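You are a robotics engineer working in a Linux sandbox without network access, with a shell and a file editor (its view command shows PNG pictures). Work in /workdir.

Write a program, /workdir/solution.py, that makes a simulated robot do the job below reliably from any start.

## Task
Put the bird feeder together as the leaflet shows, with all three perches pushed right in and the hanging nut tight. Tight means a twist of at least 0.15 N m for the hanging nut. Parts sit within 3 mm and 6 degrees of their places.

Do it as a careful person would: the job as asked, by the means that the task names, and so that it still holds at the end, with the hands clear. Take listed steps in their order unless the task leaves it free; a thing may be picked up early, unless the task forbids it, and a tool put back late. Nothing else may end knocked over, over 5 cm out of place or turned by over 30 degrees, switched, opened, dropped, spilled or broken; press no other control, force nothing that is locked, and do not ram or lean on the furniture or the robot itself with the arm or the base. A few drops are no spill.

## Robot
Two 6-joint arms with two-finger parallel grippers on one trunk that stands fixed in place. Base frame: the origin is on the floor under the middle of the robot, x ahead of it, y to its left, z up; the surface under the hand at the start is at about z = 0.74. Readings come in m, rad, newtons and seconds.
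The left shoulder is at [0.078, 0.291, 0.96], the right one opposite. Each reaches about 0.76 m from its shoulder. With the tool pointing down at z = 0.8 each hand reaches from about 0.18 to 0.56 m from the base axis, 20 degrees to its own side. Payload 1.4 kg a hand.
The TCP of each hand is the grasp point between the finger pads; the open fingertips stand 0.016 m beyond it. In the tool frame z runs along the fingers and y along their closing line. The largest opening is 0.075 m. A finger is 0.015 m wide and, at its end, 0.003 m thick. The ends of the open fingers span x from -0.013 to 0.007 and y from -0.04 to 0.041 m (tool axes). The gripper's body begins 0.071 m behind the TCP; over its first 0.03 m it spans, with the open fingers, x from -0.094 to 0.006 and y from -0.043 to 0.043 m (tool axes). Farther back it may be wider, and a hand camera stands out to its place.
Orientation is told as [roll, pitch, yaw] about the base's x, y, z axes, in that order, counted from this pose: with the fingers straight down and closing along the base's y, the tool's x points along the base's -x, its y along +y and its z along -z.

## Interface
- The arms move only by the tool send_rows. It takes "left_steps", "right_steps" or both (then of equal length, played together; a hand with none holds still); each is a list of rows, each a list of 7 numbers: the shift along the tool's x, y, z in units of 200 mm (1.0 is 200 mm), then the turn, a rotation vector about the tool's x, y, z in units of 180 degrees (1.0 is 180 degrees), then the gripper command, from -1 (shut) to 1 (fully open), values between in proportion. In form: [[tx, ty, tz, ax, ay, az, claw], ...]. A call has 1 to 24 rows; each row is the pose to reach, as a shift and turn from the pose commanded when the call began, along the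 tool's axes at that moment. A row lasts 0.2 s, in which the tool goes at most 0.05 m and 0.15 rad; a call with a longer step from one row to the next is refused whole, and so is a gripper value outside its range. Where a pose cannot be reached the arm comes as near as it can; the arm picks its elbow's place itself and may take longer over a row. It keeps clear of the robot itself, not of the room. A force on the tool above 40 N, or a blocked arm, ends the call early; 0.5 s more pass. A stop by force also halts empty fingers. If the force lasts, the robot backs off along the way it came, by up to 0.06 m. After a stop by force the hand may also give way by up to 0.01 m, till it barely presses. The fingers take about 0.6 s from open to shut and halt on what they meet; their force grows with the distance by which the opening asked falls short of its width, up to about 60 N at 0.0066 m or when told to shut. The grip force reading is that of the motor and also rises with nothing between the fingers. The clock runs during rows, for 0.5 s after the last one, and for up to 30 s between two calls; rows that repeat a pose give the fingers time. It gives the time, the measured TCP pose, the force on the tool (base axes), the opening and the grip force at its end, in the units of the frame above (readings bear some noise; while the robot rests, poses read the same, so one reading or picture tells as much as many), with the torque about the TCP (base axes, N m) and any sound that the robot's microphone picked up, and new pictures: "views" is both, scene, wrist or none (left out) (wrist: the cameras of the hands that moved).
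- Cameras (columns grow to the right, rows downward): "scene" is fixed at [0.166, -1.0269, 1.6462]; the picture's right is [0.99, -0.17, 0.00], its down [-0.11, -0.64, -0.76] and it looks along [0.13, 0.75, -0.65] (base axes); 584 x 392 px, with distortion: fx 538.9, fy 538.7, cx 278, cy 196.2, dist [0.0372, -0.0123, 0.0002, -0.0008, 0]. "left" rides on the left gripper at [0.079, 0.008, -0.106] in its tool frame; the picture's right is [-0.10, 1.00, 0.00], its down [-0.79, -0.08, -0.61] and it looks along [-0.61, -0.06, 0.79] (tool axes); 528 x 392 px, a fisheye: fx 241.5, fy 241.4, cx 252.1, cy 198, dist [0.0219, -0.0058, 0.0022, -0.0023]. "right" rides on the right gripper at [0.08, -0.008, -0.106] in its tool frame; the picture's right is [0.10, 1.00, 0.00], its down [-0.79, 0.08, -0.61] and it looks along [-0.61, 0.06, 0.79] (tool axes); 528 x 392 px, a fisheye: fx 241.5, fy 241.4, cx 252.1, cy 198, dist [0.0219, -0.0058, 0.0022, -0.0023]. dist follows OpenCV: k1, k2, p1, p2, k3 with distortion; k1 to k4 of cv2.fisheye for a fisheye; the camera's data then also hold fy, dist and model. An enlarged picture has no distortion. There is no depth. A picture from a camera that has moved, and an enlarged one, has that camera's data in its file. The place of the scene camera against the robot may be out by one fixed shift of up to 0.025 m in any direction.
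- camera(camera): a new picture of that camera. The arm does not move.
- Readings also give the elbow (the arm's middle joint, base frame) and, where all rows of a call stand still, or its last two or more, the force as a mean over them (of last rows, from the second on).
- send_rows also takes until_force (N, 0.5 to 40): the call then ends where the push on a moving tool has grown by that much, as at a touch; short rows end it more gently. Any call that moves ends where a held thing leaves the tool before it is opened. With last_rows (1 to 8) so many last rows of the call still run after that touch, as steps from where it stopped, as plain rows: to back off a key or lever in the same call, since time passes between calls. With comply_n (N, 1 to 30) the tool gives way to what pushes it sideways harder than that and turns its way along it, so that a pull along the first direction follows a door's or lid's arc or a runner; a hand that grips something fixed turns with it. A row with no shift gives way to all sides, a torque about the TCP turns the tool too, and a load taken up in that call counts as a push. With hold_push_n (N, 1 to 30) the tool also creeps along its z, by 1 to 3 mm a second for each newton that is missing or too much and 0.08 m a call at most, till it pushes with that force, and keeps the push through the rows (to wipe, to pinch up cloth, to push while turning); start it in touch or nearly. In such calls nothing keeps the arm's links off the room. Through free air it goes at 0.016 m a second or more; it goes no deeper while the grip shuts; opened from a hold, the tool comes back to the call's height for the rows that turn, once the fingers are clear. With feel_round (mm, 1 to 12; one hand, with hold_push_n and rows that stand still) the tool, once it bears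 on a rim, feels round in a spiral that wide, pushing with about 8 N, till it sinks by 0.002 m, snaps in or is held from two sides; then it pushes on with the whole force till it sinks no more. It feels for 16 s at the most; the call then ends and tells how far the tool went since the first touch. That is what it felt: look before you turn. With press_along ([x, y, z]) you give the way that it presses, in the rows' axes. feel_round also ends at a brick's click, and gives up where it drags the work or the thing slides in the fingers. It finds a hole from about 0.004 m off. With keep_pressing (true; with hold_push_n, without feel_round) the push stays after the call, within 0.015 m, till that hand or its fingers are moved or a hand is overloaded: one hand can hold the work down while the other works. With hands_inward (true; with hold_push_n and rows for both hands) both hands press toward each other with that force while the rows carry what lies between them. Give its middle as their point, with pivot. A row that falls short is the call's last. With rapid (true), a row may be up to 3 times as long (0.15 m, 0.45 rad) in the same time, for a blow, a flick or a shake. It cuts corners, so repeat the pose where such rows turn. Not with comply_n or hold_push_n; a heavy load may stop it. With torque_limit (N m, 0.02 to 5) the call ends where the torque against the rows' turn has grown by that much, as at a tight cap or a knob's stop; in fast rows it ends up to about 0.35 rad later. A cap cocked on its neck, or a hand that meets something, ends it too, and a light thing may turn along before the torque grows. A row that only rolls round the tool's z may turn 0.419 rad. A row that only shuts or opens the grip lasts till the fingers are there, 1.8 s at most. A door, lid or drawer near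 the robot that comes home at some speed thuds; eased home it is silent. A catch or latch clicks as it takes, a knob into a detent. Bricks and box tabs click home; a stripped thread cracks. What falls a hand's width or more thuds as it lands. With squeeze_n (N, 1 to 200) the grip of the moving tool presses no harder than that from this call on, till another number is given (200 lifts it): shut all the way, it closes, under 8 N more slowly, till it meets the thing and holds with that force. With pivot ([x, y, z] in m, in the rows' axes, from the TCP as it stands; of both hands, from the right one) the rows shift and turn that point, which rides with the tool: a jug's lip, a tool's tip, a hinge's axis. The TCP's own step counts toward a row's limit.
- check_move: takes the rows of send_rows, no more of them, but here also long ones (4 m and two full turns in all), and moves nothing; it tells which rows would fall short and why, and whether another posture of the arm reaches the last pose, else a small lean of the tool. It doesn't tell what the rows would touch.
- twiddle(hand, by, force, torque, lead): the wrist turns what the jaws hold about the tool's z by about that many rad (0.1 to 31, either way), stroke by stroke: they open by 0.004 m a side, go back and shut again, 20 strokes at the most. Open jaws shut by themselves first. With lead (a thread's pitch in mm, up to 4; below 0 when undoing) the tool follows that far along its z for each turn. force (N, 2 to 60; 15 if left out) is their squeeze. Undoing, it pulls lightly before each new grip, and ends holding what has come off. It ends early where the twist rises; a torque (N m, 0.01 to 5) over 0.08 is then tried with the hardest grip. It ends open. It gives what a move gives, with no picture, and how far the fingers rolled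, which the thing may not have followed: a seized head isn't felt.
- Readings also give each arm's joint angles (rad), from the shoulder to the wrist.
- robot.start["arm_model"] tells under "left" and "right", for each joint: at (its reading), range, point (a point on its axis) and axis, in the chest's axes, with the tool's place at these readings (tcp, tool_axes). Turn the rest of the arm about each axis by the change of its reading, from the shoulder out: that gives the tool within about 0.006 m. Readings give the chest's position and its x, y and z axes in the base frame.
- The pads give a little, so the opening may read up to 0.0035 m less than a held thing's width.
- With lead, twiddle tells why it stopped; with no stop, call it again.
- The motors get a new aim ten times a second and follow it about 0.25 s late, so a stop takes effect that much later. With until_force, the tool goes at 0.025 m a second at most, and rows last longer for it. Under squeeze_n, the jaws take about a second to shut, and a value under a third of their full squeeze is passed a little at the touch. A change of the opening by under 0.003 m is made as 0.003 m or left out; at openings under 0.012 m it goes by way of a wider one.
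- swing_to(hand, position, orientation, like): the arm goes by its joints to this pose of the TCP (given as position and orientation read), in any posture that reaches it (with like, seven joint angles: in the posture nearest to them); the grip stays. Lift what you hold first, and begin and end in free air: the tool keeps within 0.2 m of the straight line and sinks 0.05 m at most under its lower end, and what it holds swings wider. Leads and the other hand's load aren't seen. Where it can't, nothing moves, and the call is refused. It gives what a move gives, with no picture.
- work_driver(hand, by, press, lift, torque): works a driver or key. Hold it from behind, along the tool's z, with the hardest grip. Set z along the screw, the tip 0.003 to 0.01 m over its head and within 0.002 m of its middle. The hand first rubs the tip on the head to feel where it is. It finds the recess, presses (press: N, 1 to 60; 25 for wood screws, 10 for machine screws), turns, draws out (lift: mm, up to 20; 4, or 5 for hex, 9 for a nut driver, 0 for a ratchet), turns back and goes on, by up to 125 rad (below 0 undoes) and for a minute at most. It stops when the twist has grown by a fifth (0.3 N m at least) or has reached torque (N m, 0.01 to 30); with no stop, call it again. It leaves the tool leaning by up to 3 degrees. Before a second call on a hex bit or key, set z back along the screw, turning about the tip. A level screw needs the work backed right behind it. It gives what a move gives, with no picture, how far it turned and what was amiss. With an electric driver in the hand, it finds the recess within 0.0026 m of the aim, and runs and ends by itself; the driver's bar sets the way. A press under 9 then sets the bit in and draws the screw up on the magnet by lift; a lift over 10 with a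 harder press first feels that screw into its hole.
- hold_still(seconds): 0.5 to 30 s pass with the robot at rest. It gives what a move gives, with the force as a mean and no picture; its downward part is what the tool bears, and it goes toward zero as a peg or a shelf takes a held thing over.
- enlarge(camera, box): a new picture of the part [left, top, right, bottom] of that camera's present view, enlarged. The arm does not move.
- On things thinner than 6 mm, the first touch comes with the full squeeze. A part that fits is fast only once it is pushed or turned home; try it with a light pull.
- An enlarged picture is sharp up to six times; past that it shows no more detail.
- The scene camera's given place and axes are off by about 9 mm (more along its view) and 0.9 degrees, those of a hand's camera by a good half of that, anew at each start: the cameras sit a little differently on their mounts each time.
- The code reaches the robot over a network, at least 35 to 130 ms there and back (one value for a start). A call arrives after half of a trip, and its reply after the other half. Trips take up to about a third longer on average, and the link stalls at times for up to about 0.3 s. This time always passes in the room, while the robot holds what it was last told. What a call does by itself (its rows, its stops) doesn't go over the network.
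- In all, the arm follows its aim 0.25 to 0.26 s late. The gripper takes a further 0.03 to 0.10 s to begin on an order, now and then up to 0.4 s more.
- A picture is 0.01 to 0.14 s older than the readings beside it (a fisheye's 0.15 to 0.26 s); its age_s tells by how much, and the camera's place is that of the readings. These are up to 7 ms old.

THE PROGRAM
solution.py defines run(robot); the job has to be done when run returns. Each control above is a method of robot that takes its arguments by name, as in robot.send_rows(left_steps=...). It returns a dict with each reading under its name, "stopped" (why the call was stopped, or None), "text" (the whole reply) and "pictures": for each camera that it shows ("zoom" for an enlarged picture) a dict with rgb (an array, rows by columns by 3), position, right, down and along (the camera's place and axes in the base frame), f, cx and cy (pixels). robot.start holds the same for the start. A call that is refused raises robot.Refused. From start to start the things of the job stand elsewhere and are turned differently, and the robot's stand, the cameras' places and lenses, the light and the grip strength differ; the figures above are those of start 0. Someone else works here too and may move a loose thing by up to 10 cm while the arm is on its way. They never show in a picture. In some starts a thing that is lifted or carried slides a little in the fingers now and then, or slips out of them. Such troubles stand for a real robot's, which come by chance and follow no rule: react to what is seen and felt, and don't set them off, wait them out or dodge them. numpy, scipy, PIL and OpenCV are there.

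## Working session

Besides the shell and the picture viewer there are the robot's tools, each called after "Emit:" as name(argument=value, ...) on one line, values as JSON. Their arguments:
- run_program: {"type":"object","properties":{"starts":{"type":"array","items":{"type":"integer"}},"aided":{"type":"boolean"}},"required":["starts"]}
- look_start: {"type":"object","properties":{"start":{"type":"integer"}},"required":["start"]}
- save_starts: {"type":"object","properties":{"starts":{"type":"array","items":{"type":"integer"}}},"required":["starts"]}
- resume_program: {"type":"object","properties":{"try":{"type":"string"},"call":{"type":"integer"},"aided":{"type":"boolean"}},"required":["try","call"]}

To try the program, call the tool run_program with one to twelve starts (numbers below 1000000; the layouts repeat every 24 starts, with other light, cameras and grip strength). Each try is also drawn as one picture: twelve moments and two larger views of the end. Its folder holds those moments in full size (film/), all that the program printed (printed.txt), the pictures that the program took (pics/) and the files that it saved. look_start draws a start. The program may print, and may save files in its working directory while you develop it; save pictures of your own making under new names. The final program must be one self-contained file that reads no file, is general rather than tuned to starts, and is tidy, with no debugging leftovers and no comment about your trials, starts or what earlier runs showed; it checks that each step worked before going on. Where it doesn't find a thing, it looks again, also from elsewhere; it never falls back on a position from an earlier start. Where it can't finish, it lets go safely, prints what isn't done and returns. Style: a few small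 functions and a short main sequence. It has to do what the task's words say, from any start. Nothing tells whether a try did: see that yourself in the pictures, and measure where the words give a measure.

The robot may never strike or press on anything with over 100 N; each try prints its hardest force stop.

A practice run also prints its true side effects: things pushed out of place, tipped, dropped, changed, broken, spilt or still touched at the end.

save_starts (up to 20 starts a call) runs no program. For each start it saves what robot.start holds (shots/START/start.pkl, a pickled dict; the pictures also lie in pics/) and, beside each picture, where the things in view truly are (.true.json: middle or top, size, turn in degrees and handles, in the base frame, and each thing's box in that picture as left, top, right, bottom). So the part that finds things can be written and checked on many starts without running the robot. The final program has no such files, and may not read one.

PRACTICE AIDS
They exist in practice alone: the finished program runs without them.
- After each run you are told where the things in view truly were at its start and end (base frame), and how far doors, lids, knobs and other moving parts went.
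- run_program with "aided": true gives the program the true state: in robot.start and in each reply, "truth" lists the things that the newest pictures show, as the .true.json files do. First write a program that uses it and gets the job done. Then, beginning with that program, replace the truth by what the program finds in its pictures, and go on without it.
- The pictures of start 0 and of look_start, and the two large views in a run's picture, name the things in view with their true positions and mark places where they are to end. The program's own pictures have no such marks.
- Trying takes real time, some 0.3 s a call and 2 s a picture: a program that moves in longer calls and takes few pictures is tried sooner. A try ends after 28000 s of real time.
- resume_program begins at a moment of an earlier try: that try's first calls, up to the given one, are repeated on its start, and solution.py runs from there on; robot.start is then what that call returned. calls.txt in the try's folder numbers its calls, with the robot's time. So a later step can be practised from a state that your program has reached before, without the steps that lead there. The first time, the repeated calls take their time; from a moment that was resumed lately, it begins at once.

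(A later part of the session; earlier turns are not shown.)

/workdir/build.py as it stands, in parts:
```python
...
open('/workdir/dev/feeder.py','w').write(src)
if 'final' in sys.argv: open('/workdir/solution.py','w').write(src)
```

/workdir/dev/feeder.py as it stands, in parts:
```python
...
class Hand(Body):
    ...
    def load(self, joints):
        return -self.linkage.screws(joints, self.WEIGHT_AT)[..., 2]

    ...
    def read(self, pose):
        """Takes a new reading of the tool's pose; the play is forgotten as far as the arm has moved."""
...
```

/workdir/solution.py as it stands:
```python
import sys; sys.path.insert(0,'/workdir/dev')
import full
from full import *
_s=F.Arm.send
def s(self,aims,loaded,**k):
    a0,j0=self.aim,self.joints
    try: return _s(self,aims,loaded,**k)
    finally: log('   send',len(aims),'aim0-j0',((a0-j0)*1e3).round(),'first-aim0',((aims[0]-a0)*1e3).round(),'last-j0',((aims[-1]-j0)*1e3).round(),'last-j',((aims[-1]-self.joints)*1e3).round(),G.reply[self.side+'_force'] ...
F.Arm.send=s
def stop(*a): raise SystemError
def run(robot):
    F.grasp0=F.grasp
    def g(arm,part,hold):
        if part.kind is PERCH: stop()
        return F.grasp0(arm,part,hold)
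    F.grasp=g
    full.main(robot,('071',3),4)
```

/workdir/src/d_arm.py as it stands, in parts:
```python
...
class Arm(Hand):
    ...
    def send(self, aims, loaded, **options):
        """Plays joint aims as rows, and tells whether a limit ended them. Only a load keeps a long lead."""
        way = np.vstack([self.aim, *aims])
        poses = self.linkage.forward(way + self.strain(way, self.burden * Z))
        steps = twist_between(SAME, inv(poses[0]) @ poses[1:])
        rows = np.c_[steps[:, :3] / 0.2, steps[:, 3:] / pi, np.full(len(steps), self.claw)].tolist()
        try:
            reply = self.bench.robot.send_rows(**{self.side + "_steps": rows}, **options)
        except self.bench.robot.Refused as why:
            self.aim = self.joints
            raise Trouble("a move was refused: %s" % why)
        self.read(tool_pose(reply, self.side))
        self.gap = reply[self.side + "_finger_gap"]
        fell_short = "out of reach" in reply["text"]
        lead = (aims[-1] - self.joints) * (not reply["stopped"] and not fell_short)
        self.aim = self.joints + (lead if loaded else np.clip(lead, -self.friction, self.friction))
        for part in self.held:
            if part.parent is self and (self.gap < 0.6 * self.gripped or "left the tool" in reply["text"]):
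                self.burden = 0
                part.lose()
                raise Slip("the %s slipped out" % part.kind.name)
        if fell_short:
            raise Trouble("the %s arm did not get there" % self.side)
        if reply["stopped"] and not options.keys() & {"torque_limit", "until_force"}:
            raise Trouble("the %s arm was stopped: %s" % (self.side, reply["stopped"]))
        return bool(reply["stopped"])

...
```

```bash
cd /workdir; cat dev/harness.py; cat dev/full.py; cat sum.sh
```

```text
"dev only: logs, checkpoints"
import sys,os,pickle,io,time,traceback,glob,json
import numpy as np, cv2
import feeder as F
from feeder import *
np.set_printoptions(precision=2,suppress=True,linewidth=220)
KINDS={k.name:k for k in (DISH,CONE,COLLAR,PERCH,TUBE,ROOF,NUT,ROD,TIPS,CRADLES,LUGS)}
class G: n=0; t=0; logf=None; bench=None; truth=None; pic=None; last={}; quiet=False
def log(*a):
    s='%4d %6.1f '%(G.n,G.t)+' '.join(str(x) for x in a)
    if G.logf: G.logf.write(s+'\n'); G.logf.flush()
    elif not G.quiet: print(s)
F.log=log
class Spy:
    def __init__(s,robot): s._r=robot; s.start=robot.start; s.Refused=robot.Refused
    def __getattr__(s,name):
        f=getattr(s._r,name)
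        def call(**k):
            t0=time.time()
            try: r=f(**k)
            except s._r.Refused as e:
                log('REFUSED',name,str(e)[:300]); raise
            c=G.cost.setdefault(name,[0,0]); c[0]+=1; c[1]+=round(time.time()-t0,1)
            G.n+=1; G.t=r.get('time',G.t); G.reply=r
            if r.get('truth'): G.truth=r['truth']
            if r.get('pictures'): G.pic={k:v for k,v in list(r['pictures'].values())[0].items() if k!='rgb'}
            txt=r.get('text','')
            extra=[l for l in txt.split('\n') if l and not l.startswith(('time','left_','right_','chest','truth','stops so far')) and 'joints allow' not in l] if name not in('enlarge','camera') else []
            if G.gaps and name=='send_rows': log('   gaps',[(r[h+'_finger_gap'],r[h+'_gripper_force']) for h in('left','right')])
            if r.get('stopped') or (extra and G.verbose): log('  reply',name,r.get('stopped'),extra)
            return r
        return call
G.cost={}; G.verbose=True; G.gaps=False
class Pk(pickle.Pickler):
    def persistent_id(s,o):
        if isinstance(o,F.Kind): return o.name
        if isinstance(o,Spy) or o is getattr(G.bench,'robot',0): return 'robot'
        if isinstance(o,np.ndarray) and o.ndim==3 and o.size>1e5: return 'none'
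class Up(pickle.Unpickler):
    def persistent_load(s,k): return s.robot if k=='robot' else None if k=='none' else KINDS[k]
def dump(o,f):
    with open(f,'wb') as h: Pk(h).dump(o)
def undump(f,robot=None):
    u=Up(open(f,'rb')); u.robot=robot; o=u.load(); b=o[0] if isinstance(o,tuple) else o
    if not hasattr(b,'calibrated'):
        b.calibrated=b.floor==BOARD; b.dice=np.random.default_rng(0)
        for x in b.belief.bodies: x.strayed=False; x.gripped=0; x.shunned=[]
    for a in b.arms: a.burden=getattr(a,'burden',0)
    return o
def mark(name,*extra):
    dump((G.bench,G.n,extra),f'ck_{name}.pkl'); log('MARK',name,'call',G.n)
def overlay(pic,kind,pose,hiding,pose0=None):
    im=np.clip(pic.rgb,0,255).astype(np.uint8); k=528/len(im); im=cv2.resize(im,(528,528),interpolation=cv2.INTER_CUBIC)
    for P,cols in ((pose0,((0,255,255),)*2),(pose,((255,0,0),(0,0,255)))):
        if P is None: continue
        e=Edges(pic,kind,P,hiding,(7 if P is pose else 14)/k)
        if len(e.points)==0: continue
        for u,o in zip(e.project(P)[0],e.outline): cv2.circle(im,tuple(np.round(((u+.5)*k-.5)*16).astype(int).tolist()),18,cols[0] if o else cols[1],-1,cv2.LINE_AA,4)
    return im
_fit,_measure=F.fit,F.measure
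def fit_(picture,kind,pose,prior,doubt,blockers):
    r=_fit(picture,kind,pose,prior,doubt,blockers); G.fits.append(dict(crop=picture,pose=r[0],info=r[1],agree=r[2],prior=prior,doubt=doubt,hiding=blockers,size=picture.size)); return r
def measure_(arm,part,picture,*a,**k):
    if G.logf: dump((arm.bench,arm.side,arm.belief.bodies.index(part),G.pic,a or tuple(k.values())),f'm/{G.n:04d}.pkl')
    t=time.time(); G.fits=[]; ok=_measure(arm,part,picture,*a,**k); G.last=L=max(G.fits,key=lambda f:f['agree'])
    tw=twist_between(L['prior'],L['pose']); w=both(arm.camera.pose)@tw*np.repeat([1e3,1/DEG],3)
    G.line='%s %s %s agree %.2f chi %.1f size %d'%(arm.side[0].upper(),part.kind.name,'ok' if ok else 'NO',L['agree'],tw@solve(L['doubt'],tw),L['size'])+(' vs %.2f'%min(f['agree'] for f in G.fits))*(len(G.fits)>1)
    log('see',G.line,w.round(1),'%.1fs'%(time.time()-t))
    G.im=overlay(L['crop'],part.kind,L['pose'],L['hiding'],L['prior'])
    cv2.putText(G.im,'%d %s'%(G.n,G.line),(3,18),0,.55,(255,255,0),2)
    if G.logf: cv2.imwrite(f'm/{G.n:04d}.jpg',G.im[...,::-1])
    return ok
F.fit,F.measure=fit_,measure_
U=np.repeat([1e3,1/DEG],3)
def rel(a,c):
    J=both(c.pose).T@a.seen_from(c); return twist_between(SAME,inv(c.pose)@a.pose)*U, np.sqrt(np.diag(J@a.belief.cov@J.T))*U
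def report(b):
    for a in b.arms:
        sd=np.sqrt(np.diag(b.belief.cov))
        log(a.side,'base',a.values[:3]*1e3,'off',a.values[3:9]/DEG,'sd',sd[a.errors][3:9]/DEG,'sag',a.values[9:15]/DEG,'cam',twist_between(a.mount,a.camera.local)*np.repeat([1e3,1/DEG],3),'sd',sd[a.camera.errors]*np.repeat([1e3,1/DEG],3))
    for p in b.parts: log(p.kind.name,p.known,(p.middle*1e3).round(1),'z axis',p.pose[:3,2],'yaw %.1f'%(np.arctan2(p.pose[1,0],p.pose[0,0])/DEG))
    log('board',b.board.round(3).tolist())
def begin(robot,ck=None):
    os.makedirs('m',exist_ok=True); G.logf=open('log.txt','w'); spy=Spy(robot); G.n=0; G.truth=robot.start.get('truth')
    if ck:
        G.bench,G.n,G.extra=undump(ck,spy); log('resumed',ck)
    else: G.bench=Bench(spy)
    return G.bench
def guarded(f,*a):
    try: f(*a)
    except Exception:
        log(traceback.format_exc()); print(traceback.format_exc()[-700:])
def snap(cam,name,box=None):
    r=G.bench.robot.enlarge(camera=cam,box=box) if box else G.bench.robot.camera(camera=cam)
    cv2.imwrite(name+'.jpg',list(r['pictures'].values())[0]['rgb'][...,::-1])
def scene(P,size,name):
    if not hasattr(G,'sc'): G.sc=G.bench.robot.camera(camera='scene')['pictures']['scene']
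    c=G.sc; x=array([c['right'],c['down'],c['along']])@(array(P)-c['position']); u=x[:2]/x[2]*c['f']+[c['cx'],c['cy']]; w=size*c['f']/x[2]/2
    box=[int(max(0,u[0]-w*1.3)),int(max(0,u[1]-w)),int(min(583,u[0]+w*1.3)),int(min(391,u[1]+w))]
    try: snap('scene',name,box)
    except Exception: pass
def load_pic(run,ref):
    for f in sorted(glob.glob(run+'/pics/*.json')):
        d=json.load(open(f))
        if 'f' in d and all(np.allclose(d[k],ref[k]) for k in ('f','cx','cy','position','age_s')): break
    else: raise KeyError
    d['rgb']=cv2.imread(f[:-4]+'png')[...,::-1].copy(); return Picture(d)
def replay(run,n):
    b,side,i,ref,a=undump(f'{run}/m/{n:04d}.pkl'); arm=getattr(b,side); G.n=n
    if not hasattr(b,'lugs'): b.lugs=Part(b.belief,LUGS,b.dish)
    return b,arm,b.belief.bodies[i],load_pic(run,ref),a
def tile(ims,cols=4,scale=.7,out='/workdir/pics/m.png'):
    ims=[cv2.resize(i,None,fx=scale,fy=scale,interpolation=cv2.INTER_AREA) for i in ims]
    h=max(i.shape[0] for i in ims);w=max(i.shape[1] for i in ims)
    W=np.zeros((h*((len(ims)+cols-1)//cols),w*cols,3),np.uint8)
    for k,i in enumerate(ims): W[k//cols*h:k//cols*h+i.shape[0],k%cols*w:k%cols*w+i.shape[1]]=i
    cv2.imwrite(out,W[...,::-1])
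_glide=F.Arm.glide
def glide_(self,goal,*a,**k):
    q0=self.joints; tq=self.joints_for(goal); r=_glide(self,goal,*a,**k)
    if G.moves: log('   glide',self.side[0],'want',((tq-q0)*1e3).round(),'miss',((tq-self.joints)*1e3).round(),'lead',((self.aim-self.joints)*1e3).round(),(twist_between(self.pose,goal)*U).round(1))
    return r
F.Arm.glide=glide_; G.moves=True
def zoom(arm,P,name,half=44):
    u=arm.lens.pixels(apply(inv(arm.camera.pose),P)); u=np.clip(u,half,arm.lens.size-half-1); snap(arm.side,name,np.r_[u-half,u+half].astype(int).tolist())
import sys; sys.path.insert(0,'/workdir/dev')
from harness import *
import harness
def truth(b):
    if not G.truth: return
    b.robot.camera(camera='scene'); T=G.truth; d=next((t for t in T if t['name']=='feeder dish'),None)
    if d: log('   truth',[(t['name'].split()[-1][:4],round(1e3*float(np.hypot(*np.subtract(t['centre'],d['centre'])[:2])),1),round(1e3*t['foot_top_z'][0]-749),t.get('tilt')) for t in T if np.hypot(*np.subtract(t['centre'],d['centre'])[:2])<.08 and 'board' not in t['name']])
def trace(name,fmt=lambda *a:''):
    f=getattr(F,name)
    def g(*a,**k):
        log('>',name,fmt(*a)); return f(*a,**k)
    g.__name__=name; setattr(F,name,g)
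trace('set_down',lambda a,p,g:'%s %s %s'%(a.side,p.kind.name,np.reshape(g,(-1,4,4))[0,:3,2:].T.round(2).tolist())); trace('grasp',lambda a,p,h:'%s %s'%(a.side,p.kind.name)); trace('enter'); trace('sweep',lambda b,w:[p.kind.name for p in w if not p.known]); trace('let_go'); trace('examine',lambda b,p:p.kind.name); trace('try_place',lambda a,p,x:'%s %s %s'%(a.side,p.kind.name,x) ); trace('pick_up_fallen',lambda b,p:'%s %s %s'%(p.kind.name,p.middle.round(3).tolist(),p.pose[:3,2])); trace('watch_across'); trace('confirm'); trace('push_home'); trace('tighten')
_tg=F.Arm.glide
def tglide(self,goal,*a):
    _tg(self,goal,*a); t=G.track
    if t: d=twist_between(SAME,inv(t.base.pose@t.frame)@t.part.pose)*U; d[:2]=(t.frame[:3,:3]@np.r_[d[:2],0])[[0,2] if abs(t.frame[2,2])<.5 else [0,1]]; log('   sink want %.1f'%(1e3*(inv(t.base.pose@t.frame)@goal@t.part.local)[2,3]),d.round(1),G.reply[self.side+'_force'])
F.Arm.glide=tglide; G.track=None
_sink=F.Track.sink
def sink(self,stop):
    d=twist_between(SAME,inv(self.base.pose@self.frame)@self.part.pose)*U; log('   sink from',d.round(1),'doubt %.2f'%(1e3*doubt_across(self.part,self.base)))
    G.track=self
    try: r=_sink(self,stop)
    finally: G.track=None
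    if not r: log('   sink failed')
    return r
F.Track.sink=sink
_home=F.is_home
def home(a,p,s):
    r=_home(a,p,s); log('   perch out %.1f'%(1e3*norm(p.local[:2,3])-30)); return r
F.is_home=home
_prep=F.prepare
def prep(b,part,plan,*a):
    t=time.time(); r=_prep(b,part,plan,*a); log('> plan',part.kind.name,r[0].side,'%.2f'%plan(0)[0],'%ds'%(time.time()-t)); return r
F.prepare=prep
_send=F.Arm.send
def send(self,aims,loaded,**k):
    r=_send(self,aims,loaded,**k); f=G.reply[self.side+'_force']
    if r or norm(f)>14: log('   force',self.side[0],f,G.reply[self.side+'_wrist_torque'])
    return r
F.Arm.send=send
_grip=F.Arm.grip
def grip(self,gap,*a):
    _grip(self,gap,*a)
    if a: log('   grip',self.side[0],self.gap,G.reply[self.side+'_force'])
F.Arm.grip=grip
def say(*s):
    s=' '.join(map(str,s))
    log('!!',s); print(G.n,s)
    e=sys.exc_info()[2]
    if e: log('   at',[(x.name,x.lineno) for x in traceback.extract_tb(e) if 'feeder' in x.filename])
F.print=say; G.moves=False
_att=F.attempt
def att(action,b,*a):
    if a:
        mark('s%d'%G.step)
        if G.chaos: G.chaos()
    r=_att(action,b,*a); truth(b); return r
F.attempt=att
def job(b,first,last):
    if first<0: F.attempt(F.survey,b); F.attempt(F.find_parts,b); report(b)
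    for G.step,(step,part) in list(enumerate(F.steps(b)))[max(first,0):last]:
        if not F.attempt(F.do_step,b,step,part): say('not done: '+part.kind.name); break
    F.attempt(F.free_hands,b); mark('end')
def main(robot,ck=None,last=None):
    t=time.time(); b=begin(robot,ck and glob.glob('/workdir/runs/%s*/ck_s%d.pkl'%ck)[0]); guarded(job,b,ck[1] if ck else -1,last); log('END %ds'%(time.time()-t),{k:(v[0],int(v[1])) for k,v in G.cost.items()},'cpu %d'%time.process_time())
trace('find_lugs')
_wig=F.Track.wiggle
def wig(self,stop):
    log('   wiggle'); return _wig(self,stop)
F.Track.wiggle=wig
def spoil_collar():
    init=F.Track.__init__
    def f(self,arm,part,*a):
        init(self,arm,part,*a)
        if part.kind is COLLAR: self.frame=self.frame@spin(Z,3*DEG)
    F.Track.__init__=f
_seat=F.check_seat
def seat(a,p,*k):
    r=_seat(a,p,*k); log('   seat',p.kind.name,(r*1e3).round(1)); return r
F.check_seat=seat
_probe=F.Track.probe
def probe(self,*a):
    log('   probe'); r=_probe(self,*a); log('   probe',r,(self.aside[:3,3]*1e3).round(1)); return r
F.Track.probe=probe
def where(b,part):
    if not G.truth: return
    b.robot.camera(camera='scene'); T=[t for t in G.truth if t['name'].split()[-1]==part.kind.name]
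    if T: t=min(T,key=lambda t:norm(t['centre']-part.middle)); log('   TRUE',t['name'],t['centre'],t.get('tilt'),'believed',part.known,part.middle.round(3).tolist(),'tilt %.0f'%(np.arccos(part.pose[2,2].clip(-1,1))/DEG))
G.drop=None; G.chaos=None
_send2=F.Arm.send
def send2(self,aims,loaded,**k):
    j=G.drop(self,aims) if G.drop and self.held else None
    if j is not None and j is not False:
        G.drop=None; j=len(aims)//2 if j is True else j; part=next(p for p in self.held if p.parent is self); gripped=self.gripped; self.gripped=0
        if j: _send2(self,aims[:j],True)
        log('!! injected drop',part.kind.name,'from dish',((part.middle-G.bench.dish.pose[:3,3])*1e3).round())
        self.claw=min(1,2*(self.gap+.006)/OPEN-1); _send2(self,(aims[j:]+aims[-1:]*3)[:3],True); self.claw=-1; self.gripped=gripped
        try: return _send2(self,[self.aim]*4,True)
        finally: where(G.bench,part)
    return _send2(self,aims,loaded,**k)
F.Arm.send=send2
def near_dish(r,skip=0.0):
    "drops the part once it is within r of the dish's axis and has gone skip further"
    gone=[0.0]
    def f(arm,aims):
        part=next(p for p in arm.held if p.parent is arm)
        if part.kind is DISH or part.picked_at is None: return None
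        P=apply(arm.pose_at(array([arm.joints]+list(aims)))@part.local,part.kind.middle[None])[:,0]
        for j in range(1,len(P)):
            if gone[0] or norm((P[j]-G.bench.dish.middle)[:2])<r:
                gone[0]+=1e-6+norm(P[j]-P[j-1])
                if gone[0]>skip: return j
    return f
def chaos(seed,steps=range(8)):
    def arm_it():
        d=np.random.default_rng(seed*100+G.step); G.drop=near_dish(d.uniform(.02,.13),d.choice([0,0,d.uniform(0,.06)])) if G.step in steps else None
    G.chaos=arm_it
#!/bin/bash
# sum.sh RUNPREFIX : the steps and troubles of a run
for p in "$@"; do for d in /workdir/runs/$p*; do echo "== $(basename $d)"; grep -E '!!|at \[|perch out|> plan|set_down|sweep \[.[a-z]|REFUSED|reply|END|Error|check_not|force|sink failed' $d/log.txt | grep -v "None \['stops so far" | awk '{$2=""; k=$3 $4 $5 $6 $7; if(k!=p || $3!="reply")print; p=k}' | cut -c1-${W:-150} | head -${N:-45}; grep truth $d/log.txt | tail -1 | cut -c1-330; done; done
```

```bash
cd /workdir; python3 - <<'E'
import re
s=open('solution.py').read()
s=s.replace("G.reply[self.side+'_wrist_torque'],self.gap)","G.reply[self.side+'_wrist_torque'],self.gap,G.reply[self.side+'_joint angles'],G.reply[self.side+'_position'],G.reply[self.side+'_orientation'],G.reply['text'][:900] if 'reach' in G.reply['text'] else '')")
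open('solution.py','w').write(s)
E
python3 - <<'E'
import pickle
s=pickle.load(open('/workdir/shots/14/start.pkl','rb'))
for j in s['arm_model']['left']['joints'] if 'joints' in s['arm_model']['left'] else s['arm_model']['left']: print(j)
E
```

```text
at
range
point
axis
slides
tcp
tool_axes
```

Emit:
resume_program(try="071_start38", call=410, aided=true)

```text
start 38: the program ran to its end; ended at 802 s after 35 calls; force stops 0; side effects: none; picture: runs/074_start38/film.png
truly, at the start (base frame, m): feeder dish middle [0.511, 0.084, 0.84], turned 113.0 degrees; seed cone middle [0.372, 0.009, 0.762], turned -27.0 degrees; port collar middle [0.484, 0.429, 0.778], turned -168.0 degrees; perch middle [0.421, -0.115, 0.763], turned -90.0 degrees; perch middle [0.421, -0.175, 0.763], turned -90.0 degrees; perch middle [0.421, -0.235, 0.763], turned -90.0 degrees; seed tube middle [0.301, 0.114, 0.788], turned -61.0 degrees; feeder roof middle [0.524, -0.358, 0.765], turned -94.0 degrees; hanging nut middle [0.526, -0.254, 0.758], turned 16.0 degrees; bird feeder parts board middle [0.49, 0.055, 0.751], turned -90.0 degrees; coffee bean beaker middle [0.49, -0.7, 0.92], turned 90.0 degrees; sponge middle [0.635, -0.605, 0.896]
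truly, at the end (base frame, m): feeder dish middle [0.448, 0.018, 0.84], turned 49.0 degrees; seed cone middle [0.448, 0.018, 0.776], turned 79.0 degrees; port collar middle [0.44, 0.014, 0.792], turned -71.0 degrees; perch middle [0.461, 0.083, 0.785], turned 171.0 degrees; perch middle [0.421, -0.175, 0.763], turned -90.0 degrees; perch middle [0.421, -0.235, 0.763], turned -90.0 degrees; seed tube middle [0.371, 0.124, 0.791], turned -49.0 degrees; feeder roof middle [0.524, -0.358, 0.765], turned -94.0 degrees; hanging nut middle [0.527, -0.254, 0.758], turned 15.0 degrees; bird feeder parts board middle [0.49, 0.055, 0.751], turned -90.0 degrees; coffee bean beaker middle [0.49, -0.7, 0.92], turned 90.0 degrees; sponge middle [0.635, -0.605, 0.896]
437 trouble: the left arm did not get there
t
    r=_att(action,b,*a); truth(b); return r
  File "/workdir/dev/feeder.py", line 1985, in attempt
    action(bench, *details)
    ~~~~~~^^^^^^^^^^^^^^^^^
  File "/workdir/dev/feeder.py", line 1976, in do_step
    step(bench, part)
    ~~~~^^^^^^^^^^^^^
  File "/workdir/dev/feeder.py", line 1782, in fit_perch
    pick(arm, perch, hold)
    ~~~~^^^^^^^^^^^^^^^^^^
  File "/workdir/dev/feeder.py", line 1512, in pick
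    grasp(arm, part, hold)
    ~~~~~^^^^^^^^^^^^^^^^^
  File "solution.py", line 14, in g
    if part.kind is PERCH: stop()
                           ~~~~^^
  File "solution.py", line 10, in stop
    def stop(*a): raise SystemError
                  ^^^^^^^^^^^^^^^^^
SystemError
```

```bash
cd /workdir; grep -n -A32 '^ 434 .* send' runs/074*/log.txt | cut -c1-420 | head -50; python3 - <<'E'
import pickle
s=pickle.load(open('/workdir/shots/14/start.pkl','rb'))
print(s['arm_model']['left']['range'])
E
```

```text
30: 434  787.3    send 2 aim0-j0 [ 1. 17.  3. -3. -3. -5.] first-aim0 [ -6.   6.  46. -55.  15.  15.] last-j0 [ -5.  23.  49. -58.  13.  10.] last-j [-2. 14.  7. -3.  2.  2.] [-0.1, -0.5, -9.6] [0.01, 0.02, -0.05] 0.0054 [0.658, 0.469, 0.0, 1.491, 0.597, 1.59, -0.065] [0.4468, 0.008, 0.933] [0.061, -0.581, -0.736] 
31- 435  789.0    send 5 aim0-j0 [-2. 13.  7. -3.  2.  2.] first-aim0 [  0.   1.   8. -10.  -9.  -9.] last-j0 [ -2.  21.  41. -44. -12. -11.] last-j [ -3.  14.  29. -29. -10.  -8.] [-0.1, 0.0, -4.1] [0.04, 0.18, -0.02] 0.0054 [0.66, 0.476, 0.0, 1.501, 0.585, 1.587, -0.068] [0.4465, 0.0074, 0.9275] [0.061, -0.578, -0.74] 
32- 435  789.0 > let_go 
33- 436  790.4    send 4 aim0-j0 [-3. 13.  9. -6. -6. -6.] first-aim0 [ 0. 18. 13. 30. -2.  1.] last-j0 [ -3.  72.  53.  95. -11.  -4.] last-j [-1. 68. 50. 85. -2. -4.] [0.2, 0.6, 4.8] [-0.35, -0.17, 0.03] 0.0054 [0.658, 0.478, 0.0, 1.508, 0.588, 1.58, -0.066] [0.4439, 0.0088, 0.924] [0.05, -0.563, -0.737] 
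34- 437  791.9   reply send_rows None ["left hand out of reach, approached as far as the arm can: row 1 (row 1: the arm can't take that pose from this posture; short by 0.0 m and 0.07 rad)"]
35- 437  791.9    send 3 aim0-j0 [ -1.  10.   7. -15.   3.  -6.] first-aim0 [0. 0. 0. 0. 0. 0.] last-j0 [ -1.  10.   7. -15.   3.  -6.] last-j [  0.  12.   4. -12.   2.  -6.] [0.4, 0.1, 1.0] [0.0, 0.0, 0.03] 0.0385 [0.658, 0.478, 0.0, 1.506, 0.588, 1.581, -0.066] [0.4445, 0.0091, 0.9249] [0.052, -0.567, -0.737] time: 791.9
36-left_position: [0.4445, 0.0091, 0.9249]
37-left_orientation: [0.052, -0.567, -0.737]
38-left_force: [0.4, 0.1, 1.0]
39-left_mean force: [0.05, -0.15, 0.79]
40-left_wrist_torque: [0.0, 0.0, 0.03]
41-left_finger_gap: 0.0385
42-left_gripper_force: 0.0
43-left_joint angles: [0.658, 0.478, 0.0, 1.506, 0.588, 1.581, -0.066]
44-left_elbow: [0.1719, 0.2139, 1.1942]
45-left hand out of reach, approached as far as the arm can: row 1 (row 1: the arm can't take that pose from this posture; short by 0.0 m and 0.07 rad)
46-right_position: [0.3097, -0.3258, 0.9982]
47-right_orientation: [0.028, -0.063, -0.008]
48-right_force: [1.1, 0.6, -0.7]
49-right_mean force: [0.52, 0.12, 0.2]
50-right_wrist_torque: [0.0, 0.0, -0.07]
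51-right_finger_gap: 0.0
52-right_gripper_force: 43.8
53-right_joint angles: [-0.108, 0.033, 0.0, 1.71, 1.337, 1.536, -0.099]
54-right_elbow: [0.0881, -0.3031, 1.2242]
55-left joints allow a turn about the tool's z of: [1.92, -2.
56- 437  791.9 !! trouble: the left arm did not get there
57- 437  791.9    at [('attempt', 1985), ('do_step', 1976), ('fit_perch', 1781), ('prepare', 1684), ('arrange', 1649), ('set_down', 1607), ('let_go', 1577), ('open_for', 1482), ('grip', 872), ('send', 802)]
58- 438  796.5    send 14 aim0-j0 [0. 0. 0. 0. 0. 0.] first-aim0 [ -5. -51.  35.  44. -12.  26.] last-j0 [ -34. -824.  574.  823. -121.  433.] last-j [ -17.   48. -108.   68.   -8.  -11.] [1.5, -1.3, 0.0] [-0.02, 0.03, 0.01] 0.0385 [0.639, -0.394, 0.0, 2.189, 1.344, 1.464, 0.375] [0.1448, 0.1951, 0.9701] [-0.099, 0.035, -0.265] 
59- 439  799.4    send 11 aim0-j0 [-3. 13. -9.  6. -6. -6.] first-aim0 [ -68.   86. -142.   44.   23.  -53.] last-j0 [-737.  403. -462.  -37.  154. -497.] last-j [ 12.  22. -25.  -6.   8.   5.] [-1.1, 0.0, -0.9] [0.02, -0.01, 0.02] 0.0385 [-0.108, -0.014, 0.0, 1.752, 1.312, 1.613, -0.124] [0.3034, 0.339, 0.9994] [0.052, -0.085, -0.016] 
60- 440  799.4 see L dish ok agree 0.74 chi 11.9 size 200 [ 2.2  4.3 -0.8  0.1 -0.8  0.1] 0.4s
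61- 441  799.4 see R roof ok agree 0.88 chi 3.1 size 179 [ 1.   0.4 -0.7  0.1 -0.1 -1.6] 0.2s
62- 442  799.4 see L tube ok agree 0.86 chi 1.2 size 80 [-0.9 -0.5 -0.5 -0.1  0.2  0. ] 0.2s
[[-2.58309, 3.01942], [-1.53589, 2.05949], [0.0, 0.0], [0.03491, 3.05433], [-1.53589, 1.53589], [0.03491, 3.10669], [-2.05949, 2.05949]]
```

```bash
cd /workdir; python3 - <<'E'
import sys; sys.path.insert(0,'dev'); from ed import *
sub('d_arm.py','''        if fell_short:
            raise''','''        if fell_short and np.ptp(way, axis=0).any():
            raise''')
E
python3 build.py; cat src/g_perch.py src/h_job.py
```

```text
# ---------------------------------------------------------------- fitting parts

HOME, MOUTH = 30 * MM, 48 * MM                     # how far out a tenon's tip is when home, and a socket's mouth
OVER = ROD_TOP + 7 * MM

# Heights over the board at which a part meets its fit, is let go, and sits.
HEIGHTS = {kind: array(heights) * MM for kind, heights in {
    CONE: (182, 52, 13.5), COLLAR: (26, 13.5, 13.5), TUBE: (72.5, 63.5, 63.5), ROOF: (168, 139.5, 139.5),
    NUT: (182, 178, 178)}.items()}
NUT_SEAT, PITCH = 172.3 * MM, 1 * MM
EYE_GRIP = Grip(tip_grips(25, (0, -10), pi / 2), spin(Z, angles(24)), 5.1, 40, 35)


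def doubt_across(part, base):
    """How unsure the part's place against its base is, across its own axis."""
    rows = (both(part.pose).T @ part.seen_from(base))[:2]
    return np.sqrt(np.linalg.eigvalsh(rows @ part.belief.cov @ rows.T).max())


def enter(track, meet, depth, marks):
    """Brings a held part onto or into its base at this height, and so much deeper. It looks at the part and at
    these marks, with the other hand too if need be; where the part bears on a rim, it backs off and tries again."""
    arm, part, eyes = track.arm, track.part, [track.arm]
    for attempt in range(5):
        track.settle(meet + 0.007, 1.5 * MM)
        allow_slide(part, 1)
        seen = []
        for eye in eyes:
            look(eye, part)
            seen += [look(eye, mark) for mark in marks]
        if attempt in (1, 3) or attempt == 0 and (doubt_across(part, track.base) > 0.6 * MM or not any(seen)):
            arm.other.grip(0)
            point = apply(track.base.pose @ track.frame, Z * (meet + 0.007))
            if watch_across(arm.other, point, part.pose[:3, 2], 0.6 if part.kind is PERCH else 0.1):
                eyes = [arm, arm.other]
                seen += [look(arm.other, mark) for mark in marks]
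                look(arm.other, part)
        if False in seen and not any(seen):
            raise Trouble("cannot see the feeder")
        track.settle(meet + 0.003, 0.7 * MM)
        if track.sink(meet - depth) or track.wiggle(meet - depth) or track.probe(meet + 0.003, meet - depth):
            return
        arm.bench.dish.loosen(spread(1, 1, 0, 0, 0, 1))
    raise Trouble("the %s does not go in" % part.kind.name)


def confirm(arm, part, marks):
    """Looks at a part on the feeder, from elsewhere too if need be; tells whether it is where it is believed.
    A perch is looked at from its side."""
    axis = part.pose[:3, 2] * (part.kind is PERCH)
    for steep in (0.7, 0.4) if axis.any() else (None, 0.7, 0.3):
        if steep is None or watch(arm, part.middle, lambda joints, ways, distances: -3 * (
                abs(ways @ axis) + abs(ways[:, 2] - steep) + abs(distances - 0.22)) - 0.2 * norm(joints - arm.joints)):
            if [look(arm, thing) for thing in marks + [part]][-1]:
                return True
    return False


def check_seat(arm, part, marks, limits):
    """Makes sure that a part is within these limits of its seat, where it is believed, and gives how far off it is.
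    One that was felt to go home need not show there, if it shows nowhere else."""
    base, seat, felt = part.parent, part.local, part.known
    part.known = True
    if not confirm(arm, part, marks):
        part.lose()
        if not sweep(arm.bench, [part]):
            if not felt:
                raise Trouble("cannot find the " + part.kind.name)
            part.place(base, seat, spread(1, 1, 1, 2, 2, 5))
        part.attach(base)
    off = inv(seat) @ part.local
    askew = off[2, 2] < np.cos(9 * DEG) or part.kind is COLLAR and abs(wrap(turned(Z, X, off[:3, 0]), COLLAR.period)) > 7 * DEG
    part.known, part.strayed = True, bool(askew or (abs(off[:3, 3]) > limits).any())
    if part.strayed:
        part.attach(None)
        raise Trouble("the %s is not in its place" % part.kind.name)
    return off[:3, 3]


def plan_perch(bench, perch, detour):
    taken = [other.local[:3, 2] for other in bench.perches if other.parent is bench.collar]
    way = shift(Z, array([MOUTH + 0.012, HOME]))
    return best((*plan_carry(bench, perch, bench.collar.pose @ socket @ way, detour), socket)
                for socket in SOCKETS if all(axis @ socket[:3, 2] < 0.5 for axis in taken))


def fit_perch(bench, perch):
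    collar = bench.collar
    if perch.parent is not collar:
        arm, hold, socket = prepare(bench, perch, lambda detour: plan_perch(bench, perch, detour))
        pick(arm, perch, hold)
        track = Track(arm, perch, collar, socket, [MOUTH + 0.012, HOME])
        watch_near(arm, collar.middle + 0.02 * Z, track.tool(MOUTH))
        if not any([look(arm, part) for part in (collar, bench.dish)]):
            raise Trouble("cannot see the feeder")
        arm.travel(track.tool(MOUTH + 0.017))
        with suppress(Slip):
            enter(track, MOUTH, MOUTH - HOME - 0.004, [collar, bench.dish])
            arm.glide(track.tool(HOME), 0.25, 0 * Z)
            arm.press(-4 * perch.pose[:3, 2])
        let_go(arm, perch, collar)
        if is_home(arm, perch, socket):
            return
    push_home(bench, perch)


def is_home(arm, perch, socket):
    """Measures whether a perch that has just been pushed is right in."""
    bench = arm.bench
    perch.place(bench.collar, socket @ shift(Z, HOME), spread(0.4, 0.4, 3, 3, 3, 0.1), socket @ shift(Z, MOUTH - 0.004))
    bench.dish.loosen(spread(1.5, 1.5, 0, 0, 0, 1))
    return check_seat(arm, perch, [bench.collar], array([4, 4, 15]) * MM)[2] < 2 * MM


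def beyond(perch, gap):
    return frame(apply(perch.pose, Z * (74 * MM + gap)))


def plan_push(bench, perch):
    """The mark, the arm, and the tool's pose against the fingertips, for pushing on the end of a perch."""
    inward = -perch.pose[:3, 2]
    tools = hand_poses(0 * Z, angles(18), np.arange(-0.9, 0.7, 0.25), (-0.5, 0, 0.5)) @ shift(Z, -0.01)
    tools = tools[(tools[:, :3, 2] @ inward > -0.3) & (tools[:, :3, 0] @ inward > -0.4)]
    marks = [arm.rate(array([beyond(perch, 0.02), beyond(perch, 0)]) @ tools[:, None], [0], perch) for arm in bench.arms]
    return best((row.max(), arm, tools[row.argmax()]) for row, arm in zip(marks, bench.arms))


def push_home(bench, perch):
    """Pushes on the end of a perch with shut fingertips; the perches fit loosely, and work their way out in time."""
    mark, arm, tool = plan_push(bench, perch)
    arm.grip(0)
    if mark > 0:
        arm.travel(beyond(perch, 0.02) @ tool)
        if not any([look(arm, part) for part in (bench.dish, perch)]):
            raise Trouble("cannot see the feeder")
        arm.settle(beyond(perch, 0.013) @ tool, 2 * MM)
        arm.glide(shift(Z, MM) @ beyond(perch, -MM) @ tool, 0.15)
        arm.glide(beyond(perch, 0.02) @ tool)
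    if not is_home(arm, perch, max(SOCKETS, key=lambda socket: socket[:3, 2] @ perch.local[:3, 2])):
        raise Trouble("a perch does not go right in")


def plan_stack(bench, part, detour):
    return plan_carry(bench, part, bench.dish.pose @ shift(Z, np.linspace(OVER, HEIGHTS[part.kind][1], 3)), detour)


def plan_turning(bench):
    """The mark, the arm, and the tool's pose against the nut at the start of half a turn clockwise."""
    way = bench.dish.pose @ shift(Z, HEIGHTS[NUT][2]) @ spin(Z, -np.linspace(0, pi, 7))
    rated = [(rate_ways(arm, bench.nut, way, EYE_GRIP.poses, EYE_GRIP), arm) for arm in bench.arms]
    return best((marks.max(), arm, chain(EYE_GRIP.turns, EYE_GRIP.poses)[marks.argmax()]) for marks, arm in rated)


def last_steps(bench):
    """How well the nut can be put on and turned, and the perches be pushed, where the feeder stands."""
    mark = min(1, 2 * plan_turning(bench)[0])
    for perch in bench.perches:
        mark = mark and min(mark, 3 * plan_push(bench, perch)[0])
    return mark and min(mark, 8 * plan_stack(bench, bench.nut, 0.2)[0])


def stack(bench, part):
    dish, (meet, stop, seat) = bench.dish, HEIGHTS[part.kind]
    if part.rides_on(dish):
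        return
    arm, hold = prepare(bench, part, lambda detour: plan_stack(bench, part, detour),
                        lambda: last_steps(bench) if part is bench.roof else 1)
    if part is bench.collar:
        find_lugs(arm)
    pick(arm, part, hold)
    base = bench.collar if part is bench.tube else dish
    track = Track(arm, part, base, shift(Z, -FLOOR * (base is not dish)), np.linspace(OVER, stop, 3))
    marks = [other for other in (bench.collar, bench.roof, dish) if other.rides_on(dish)]
    watch_near(arm, bench.rod.pose[:3, 3] - 0.06 * Z, track.tool(OVER))
    if not any([look(arm, other) for other in marks + [bench.rod]]):
        raise Trouble("cannot see the feeder")
    arm.travel(track.tool(OVER + 0.006))
    try:
        with suppress(Slip):
            lower(track, marks)
    except Trouble:
        arm.glide(track.tool(OVER + 0.006))
        raise
    let_go(arm, part, base)
    turn = turned(Z, X, part.local[:3, 0]) if part is bench.nut else turned(Z, X, track.frame[:3, 0])
    part.place(base, frame(track.frame[:3, 3] + Z * seat, Z * turn), spread(0.6, 0.6, 2, 1.5, 1.5, 3))
    check_seat(arm, part, marks[-1:], 4.5 * MM)


def lower(track, marks):
    """Brings a held part from over the rod down to where it is let go."""
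    arm, part, (meet, stop, _) = track.arm, track.part, HEIGHTS[track.part.kind]
    if meet < 0.1:
        allow_slide(part, 1)
        look(arm, part)
        arm.glide(track.tool(meet + 0.025))
    enter(track, meet, min(meet - stop, 0.012), marks + [arm.bench.rod] * int(meet > 0.1))
    if stop < meet - 0.013:
        park(arm.other)
        arm.glide(track.tool(stop + 0.008), 0.3)
        if not track.sink(stop):
            raise Trouble("the %s does not go down" % part.kind.name)


def tighten(bench, nut):
    """Turns the nut by its eye, half a turn at a time, until the wrist feels it tight."""
    dish, (mark, arm, first) = bench.dish, plan_turning(bench)
    if mark == 0:
        raise Trouble("cannot reach the nut's eye")

    def tool(turn):
        return dish.pose @ shift(Z, nut.local[2, 3]) @ spin(Z, -turn) @ first

    def reached(pose):
        return turned(Z, pose[:3, 1], tool(pi / 2)[:3, 1]) + pi / 2

    def swing(turn, **options):
        return arm.follow(arm.joints_for(tool(np.linspace(reached(arm.pose), turn, 40))), **options)

    arm.grip(EYE_GRIP.gap)
    way = arm.way_out(tool(np.linspace(0, pi, 7)))
    arm.travel(arm.pose_at(way[-1]))
    if not [look(arm, part) for part in (nut, bench.roof)][-1]:
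        raise Trouble("cannot see the feeder")
    arm.follow(arm.way_out([tool(reached(arm.pose))])[::-1], 0.3)
    stops = 0
    for _ in range(18):
        start = (turned(Z, nut.local[:3, 0], first[:3, 1]) + 0.3) % pi - 0.3
        swing(start)
        look(arm, bench.roof)
        arm.settle(tool(start), 1.2 * MM)
        arm.grip(0, EYE_GRIP.squeeze)
        if not EYE_GRIP.holds(arm):
            raise Trouble("missed the nut's eye")
        stopped = swing(pi, push=-4 * Z, torque_limit=0.3)
        turn = reached(arm.pose) - start
        arm.grip(EYE_GRIP.gap)
        height = max(nut.local[2, 3] - PITCH * turn / 2 / pi, NUT_SEAT)
        nut.place(dish, frame(Z * height, Z * (turned(Z, X, first[:3, 1]) - start - turn)), spread(0.2, 0.2, 1, 0.2, 0.2, 5))
        dish.loosen(spread(1, 1, 0, 0, 0, 2))
        stops = (stops + 1) * stopped
        if stops == 2:
            break
    way = arm.way_out(tool(np.linspace(0, pi, 7)))
    swing(reached(arm.pose_at(way[0])))
    arm.follow(way, 0.3)
    confirm(arm, nut, [bench.roof])
    if stops < 2 or nut.local[2, 3] > NUT_SEAT + 2.5 * MM:
        raise Trouble("the nut does not get tight")


# ---------------------------------------------------------------- the job

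def free_hands(bench):
    """Puts back what a hand still holds, and takes both hands away."""
    for arm in sorted(bench.arms, key=lambda arm: len(arm.held)):
        for part in [part for part in arm.held if part.parent is arm]:
            set_down(arm, part, free_places(bench, part, any_spots(bench))[:40] if part.picked_at is None else part.picked_at)
        if arm.clearance(arm.joints[None])[0] < 0.005:
            arm.grip(min(arm.gap + 0.02, OPEN))
            with suppress(Trouble):
                arm.withdraw()
        park(arm)
    park(*bench.arms)


def lower_and_open(bench):
    """The last resort: brings what a hand holds straight down until it touches, and lets go of it."""
    for arm in bench.arms:
        if arm.held:
            drop = min(apply(part.pose, part.kind.skin)[:, 2].min() for part in arm.held) - BOARD
            path = arm.line(shift(Z, -drop) @ arm.pose)
            arm.follow(path[np.isfinite(path).all(1)], 0.3, until_force=6)
            let_go(arm, next(part for part in arm.held if part.parent is arm), None)


def do_step(bench, step, part):
    if any(arm.held for arm in bench.arms):
        take_stock(bench, [bench.dish])
    free_hands(bench)
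    take_stock(bench, bench.parts)
    for fallen in bench.parts * 3:
        if is_amiss(bench, fallen):
            pick_up_fallen(bench, fallen)
    step(bench, part)


def attempt(action, bench, *details):
    """Tries an action several times, by and by asking for an easier layout; tells whether it worked."""
    for arm in bench.arms:
        arm.shunned = []
    for bench.good in (0.15, 0.15, 0.15, 0.25, 0.25, 0.35, 0.35):
        try:
            action(bench, *details)
            return True
        except Trouble as why:
            print("trouble:", why)
            for arm in bench.arms:
                arm.shunned += [] if isinstance(why, Slip) else [arm.joints]
    return False


def steps(bench):
    """The leaflet's steps; at the end the perches are pushed home once more."""
    perches = [(fit_perch, perch) for perch in bench.perches]
    return [(stack, bench.cone), (stack, bench.collar), *perches, (stack, bench.tube), (stack, bench.roof),
            (stack, bench.nut), (tighten, bench.nut), *perches]


def run(robot):
    bench = Bench(robot)
    ready = attempt(survey, bench) and attempt(find_parts, bench)
    to_do = steps(bench)
    while ready and to_do and attempt(do_step, bench, *to_do[0]):
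        to_do.pop(0)
    if not attempt(free_hands, bench):
        attempt(lower_and_open, bench)
    for step, part in to_do:
        print("not done: %s (%s)" % (step.__name__.replace("_", " "), part.kind.name))
```

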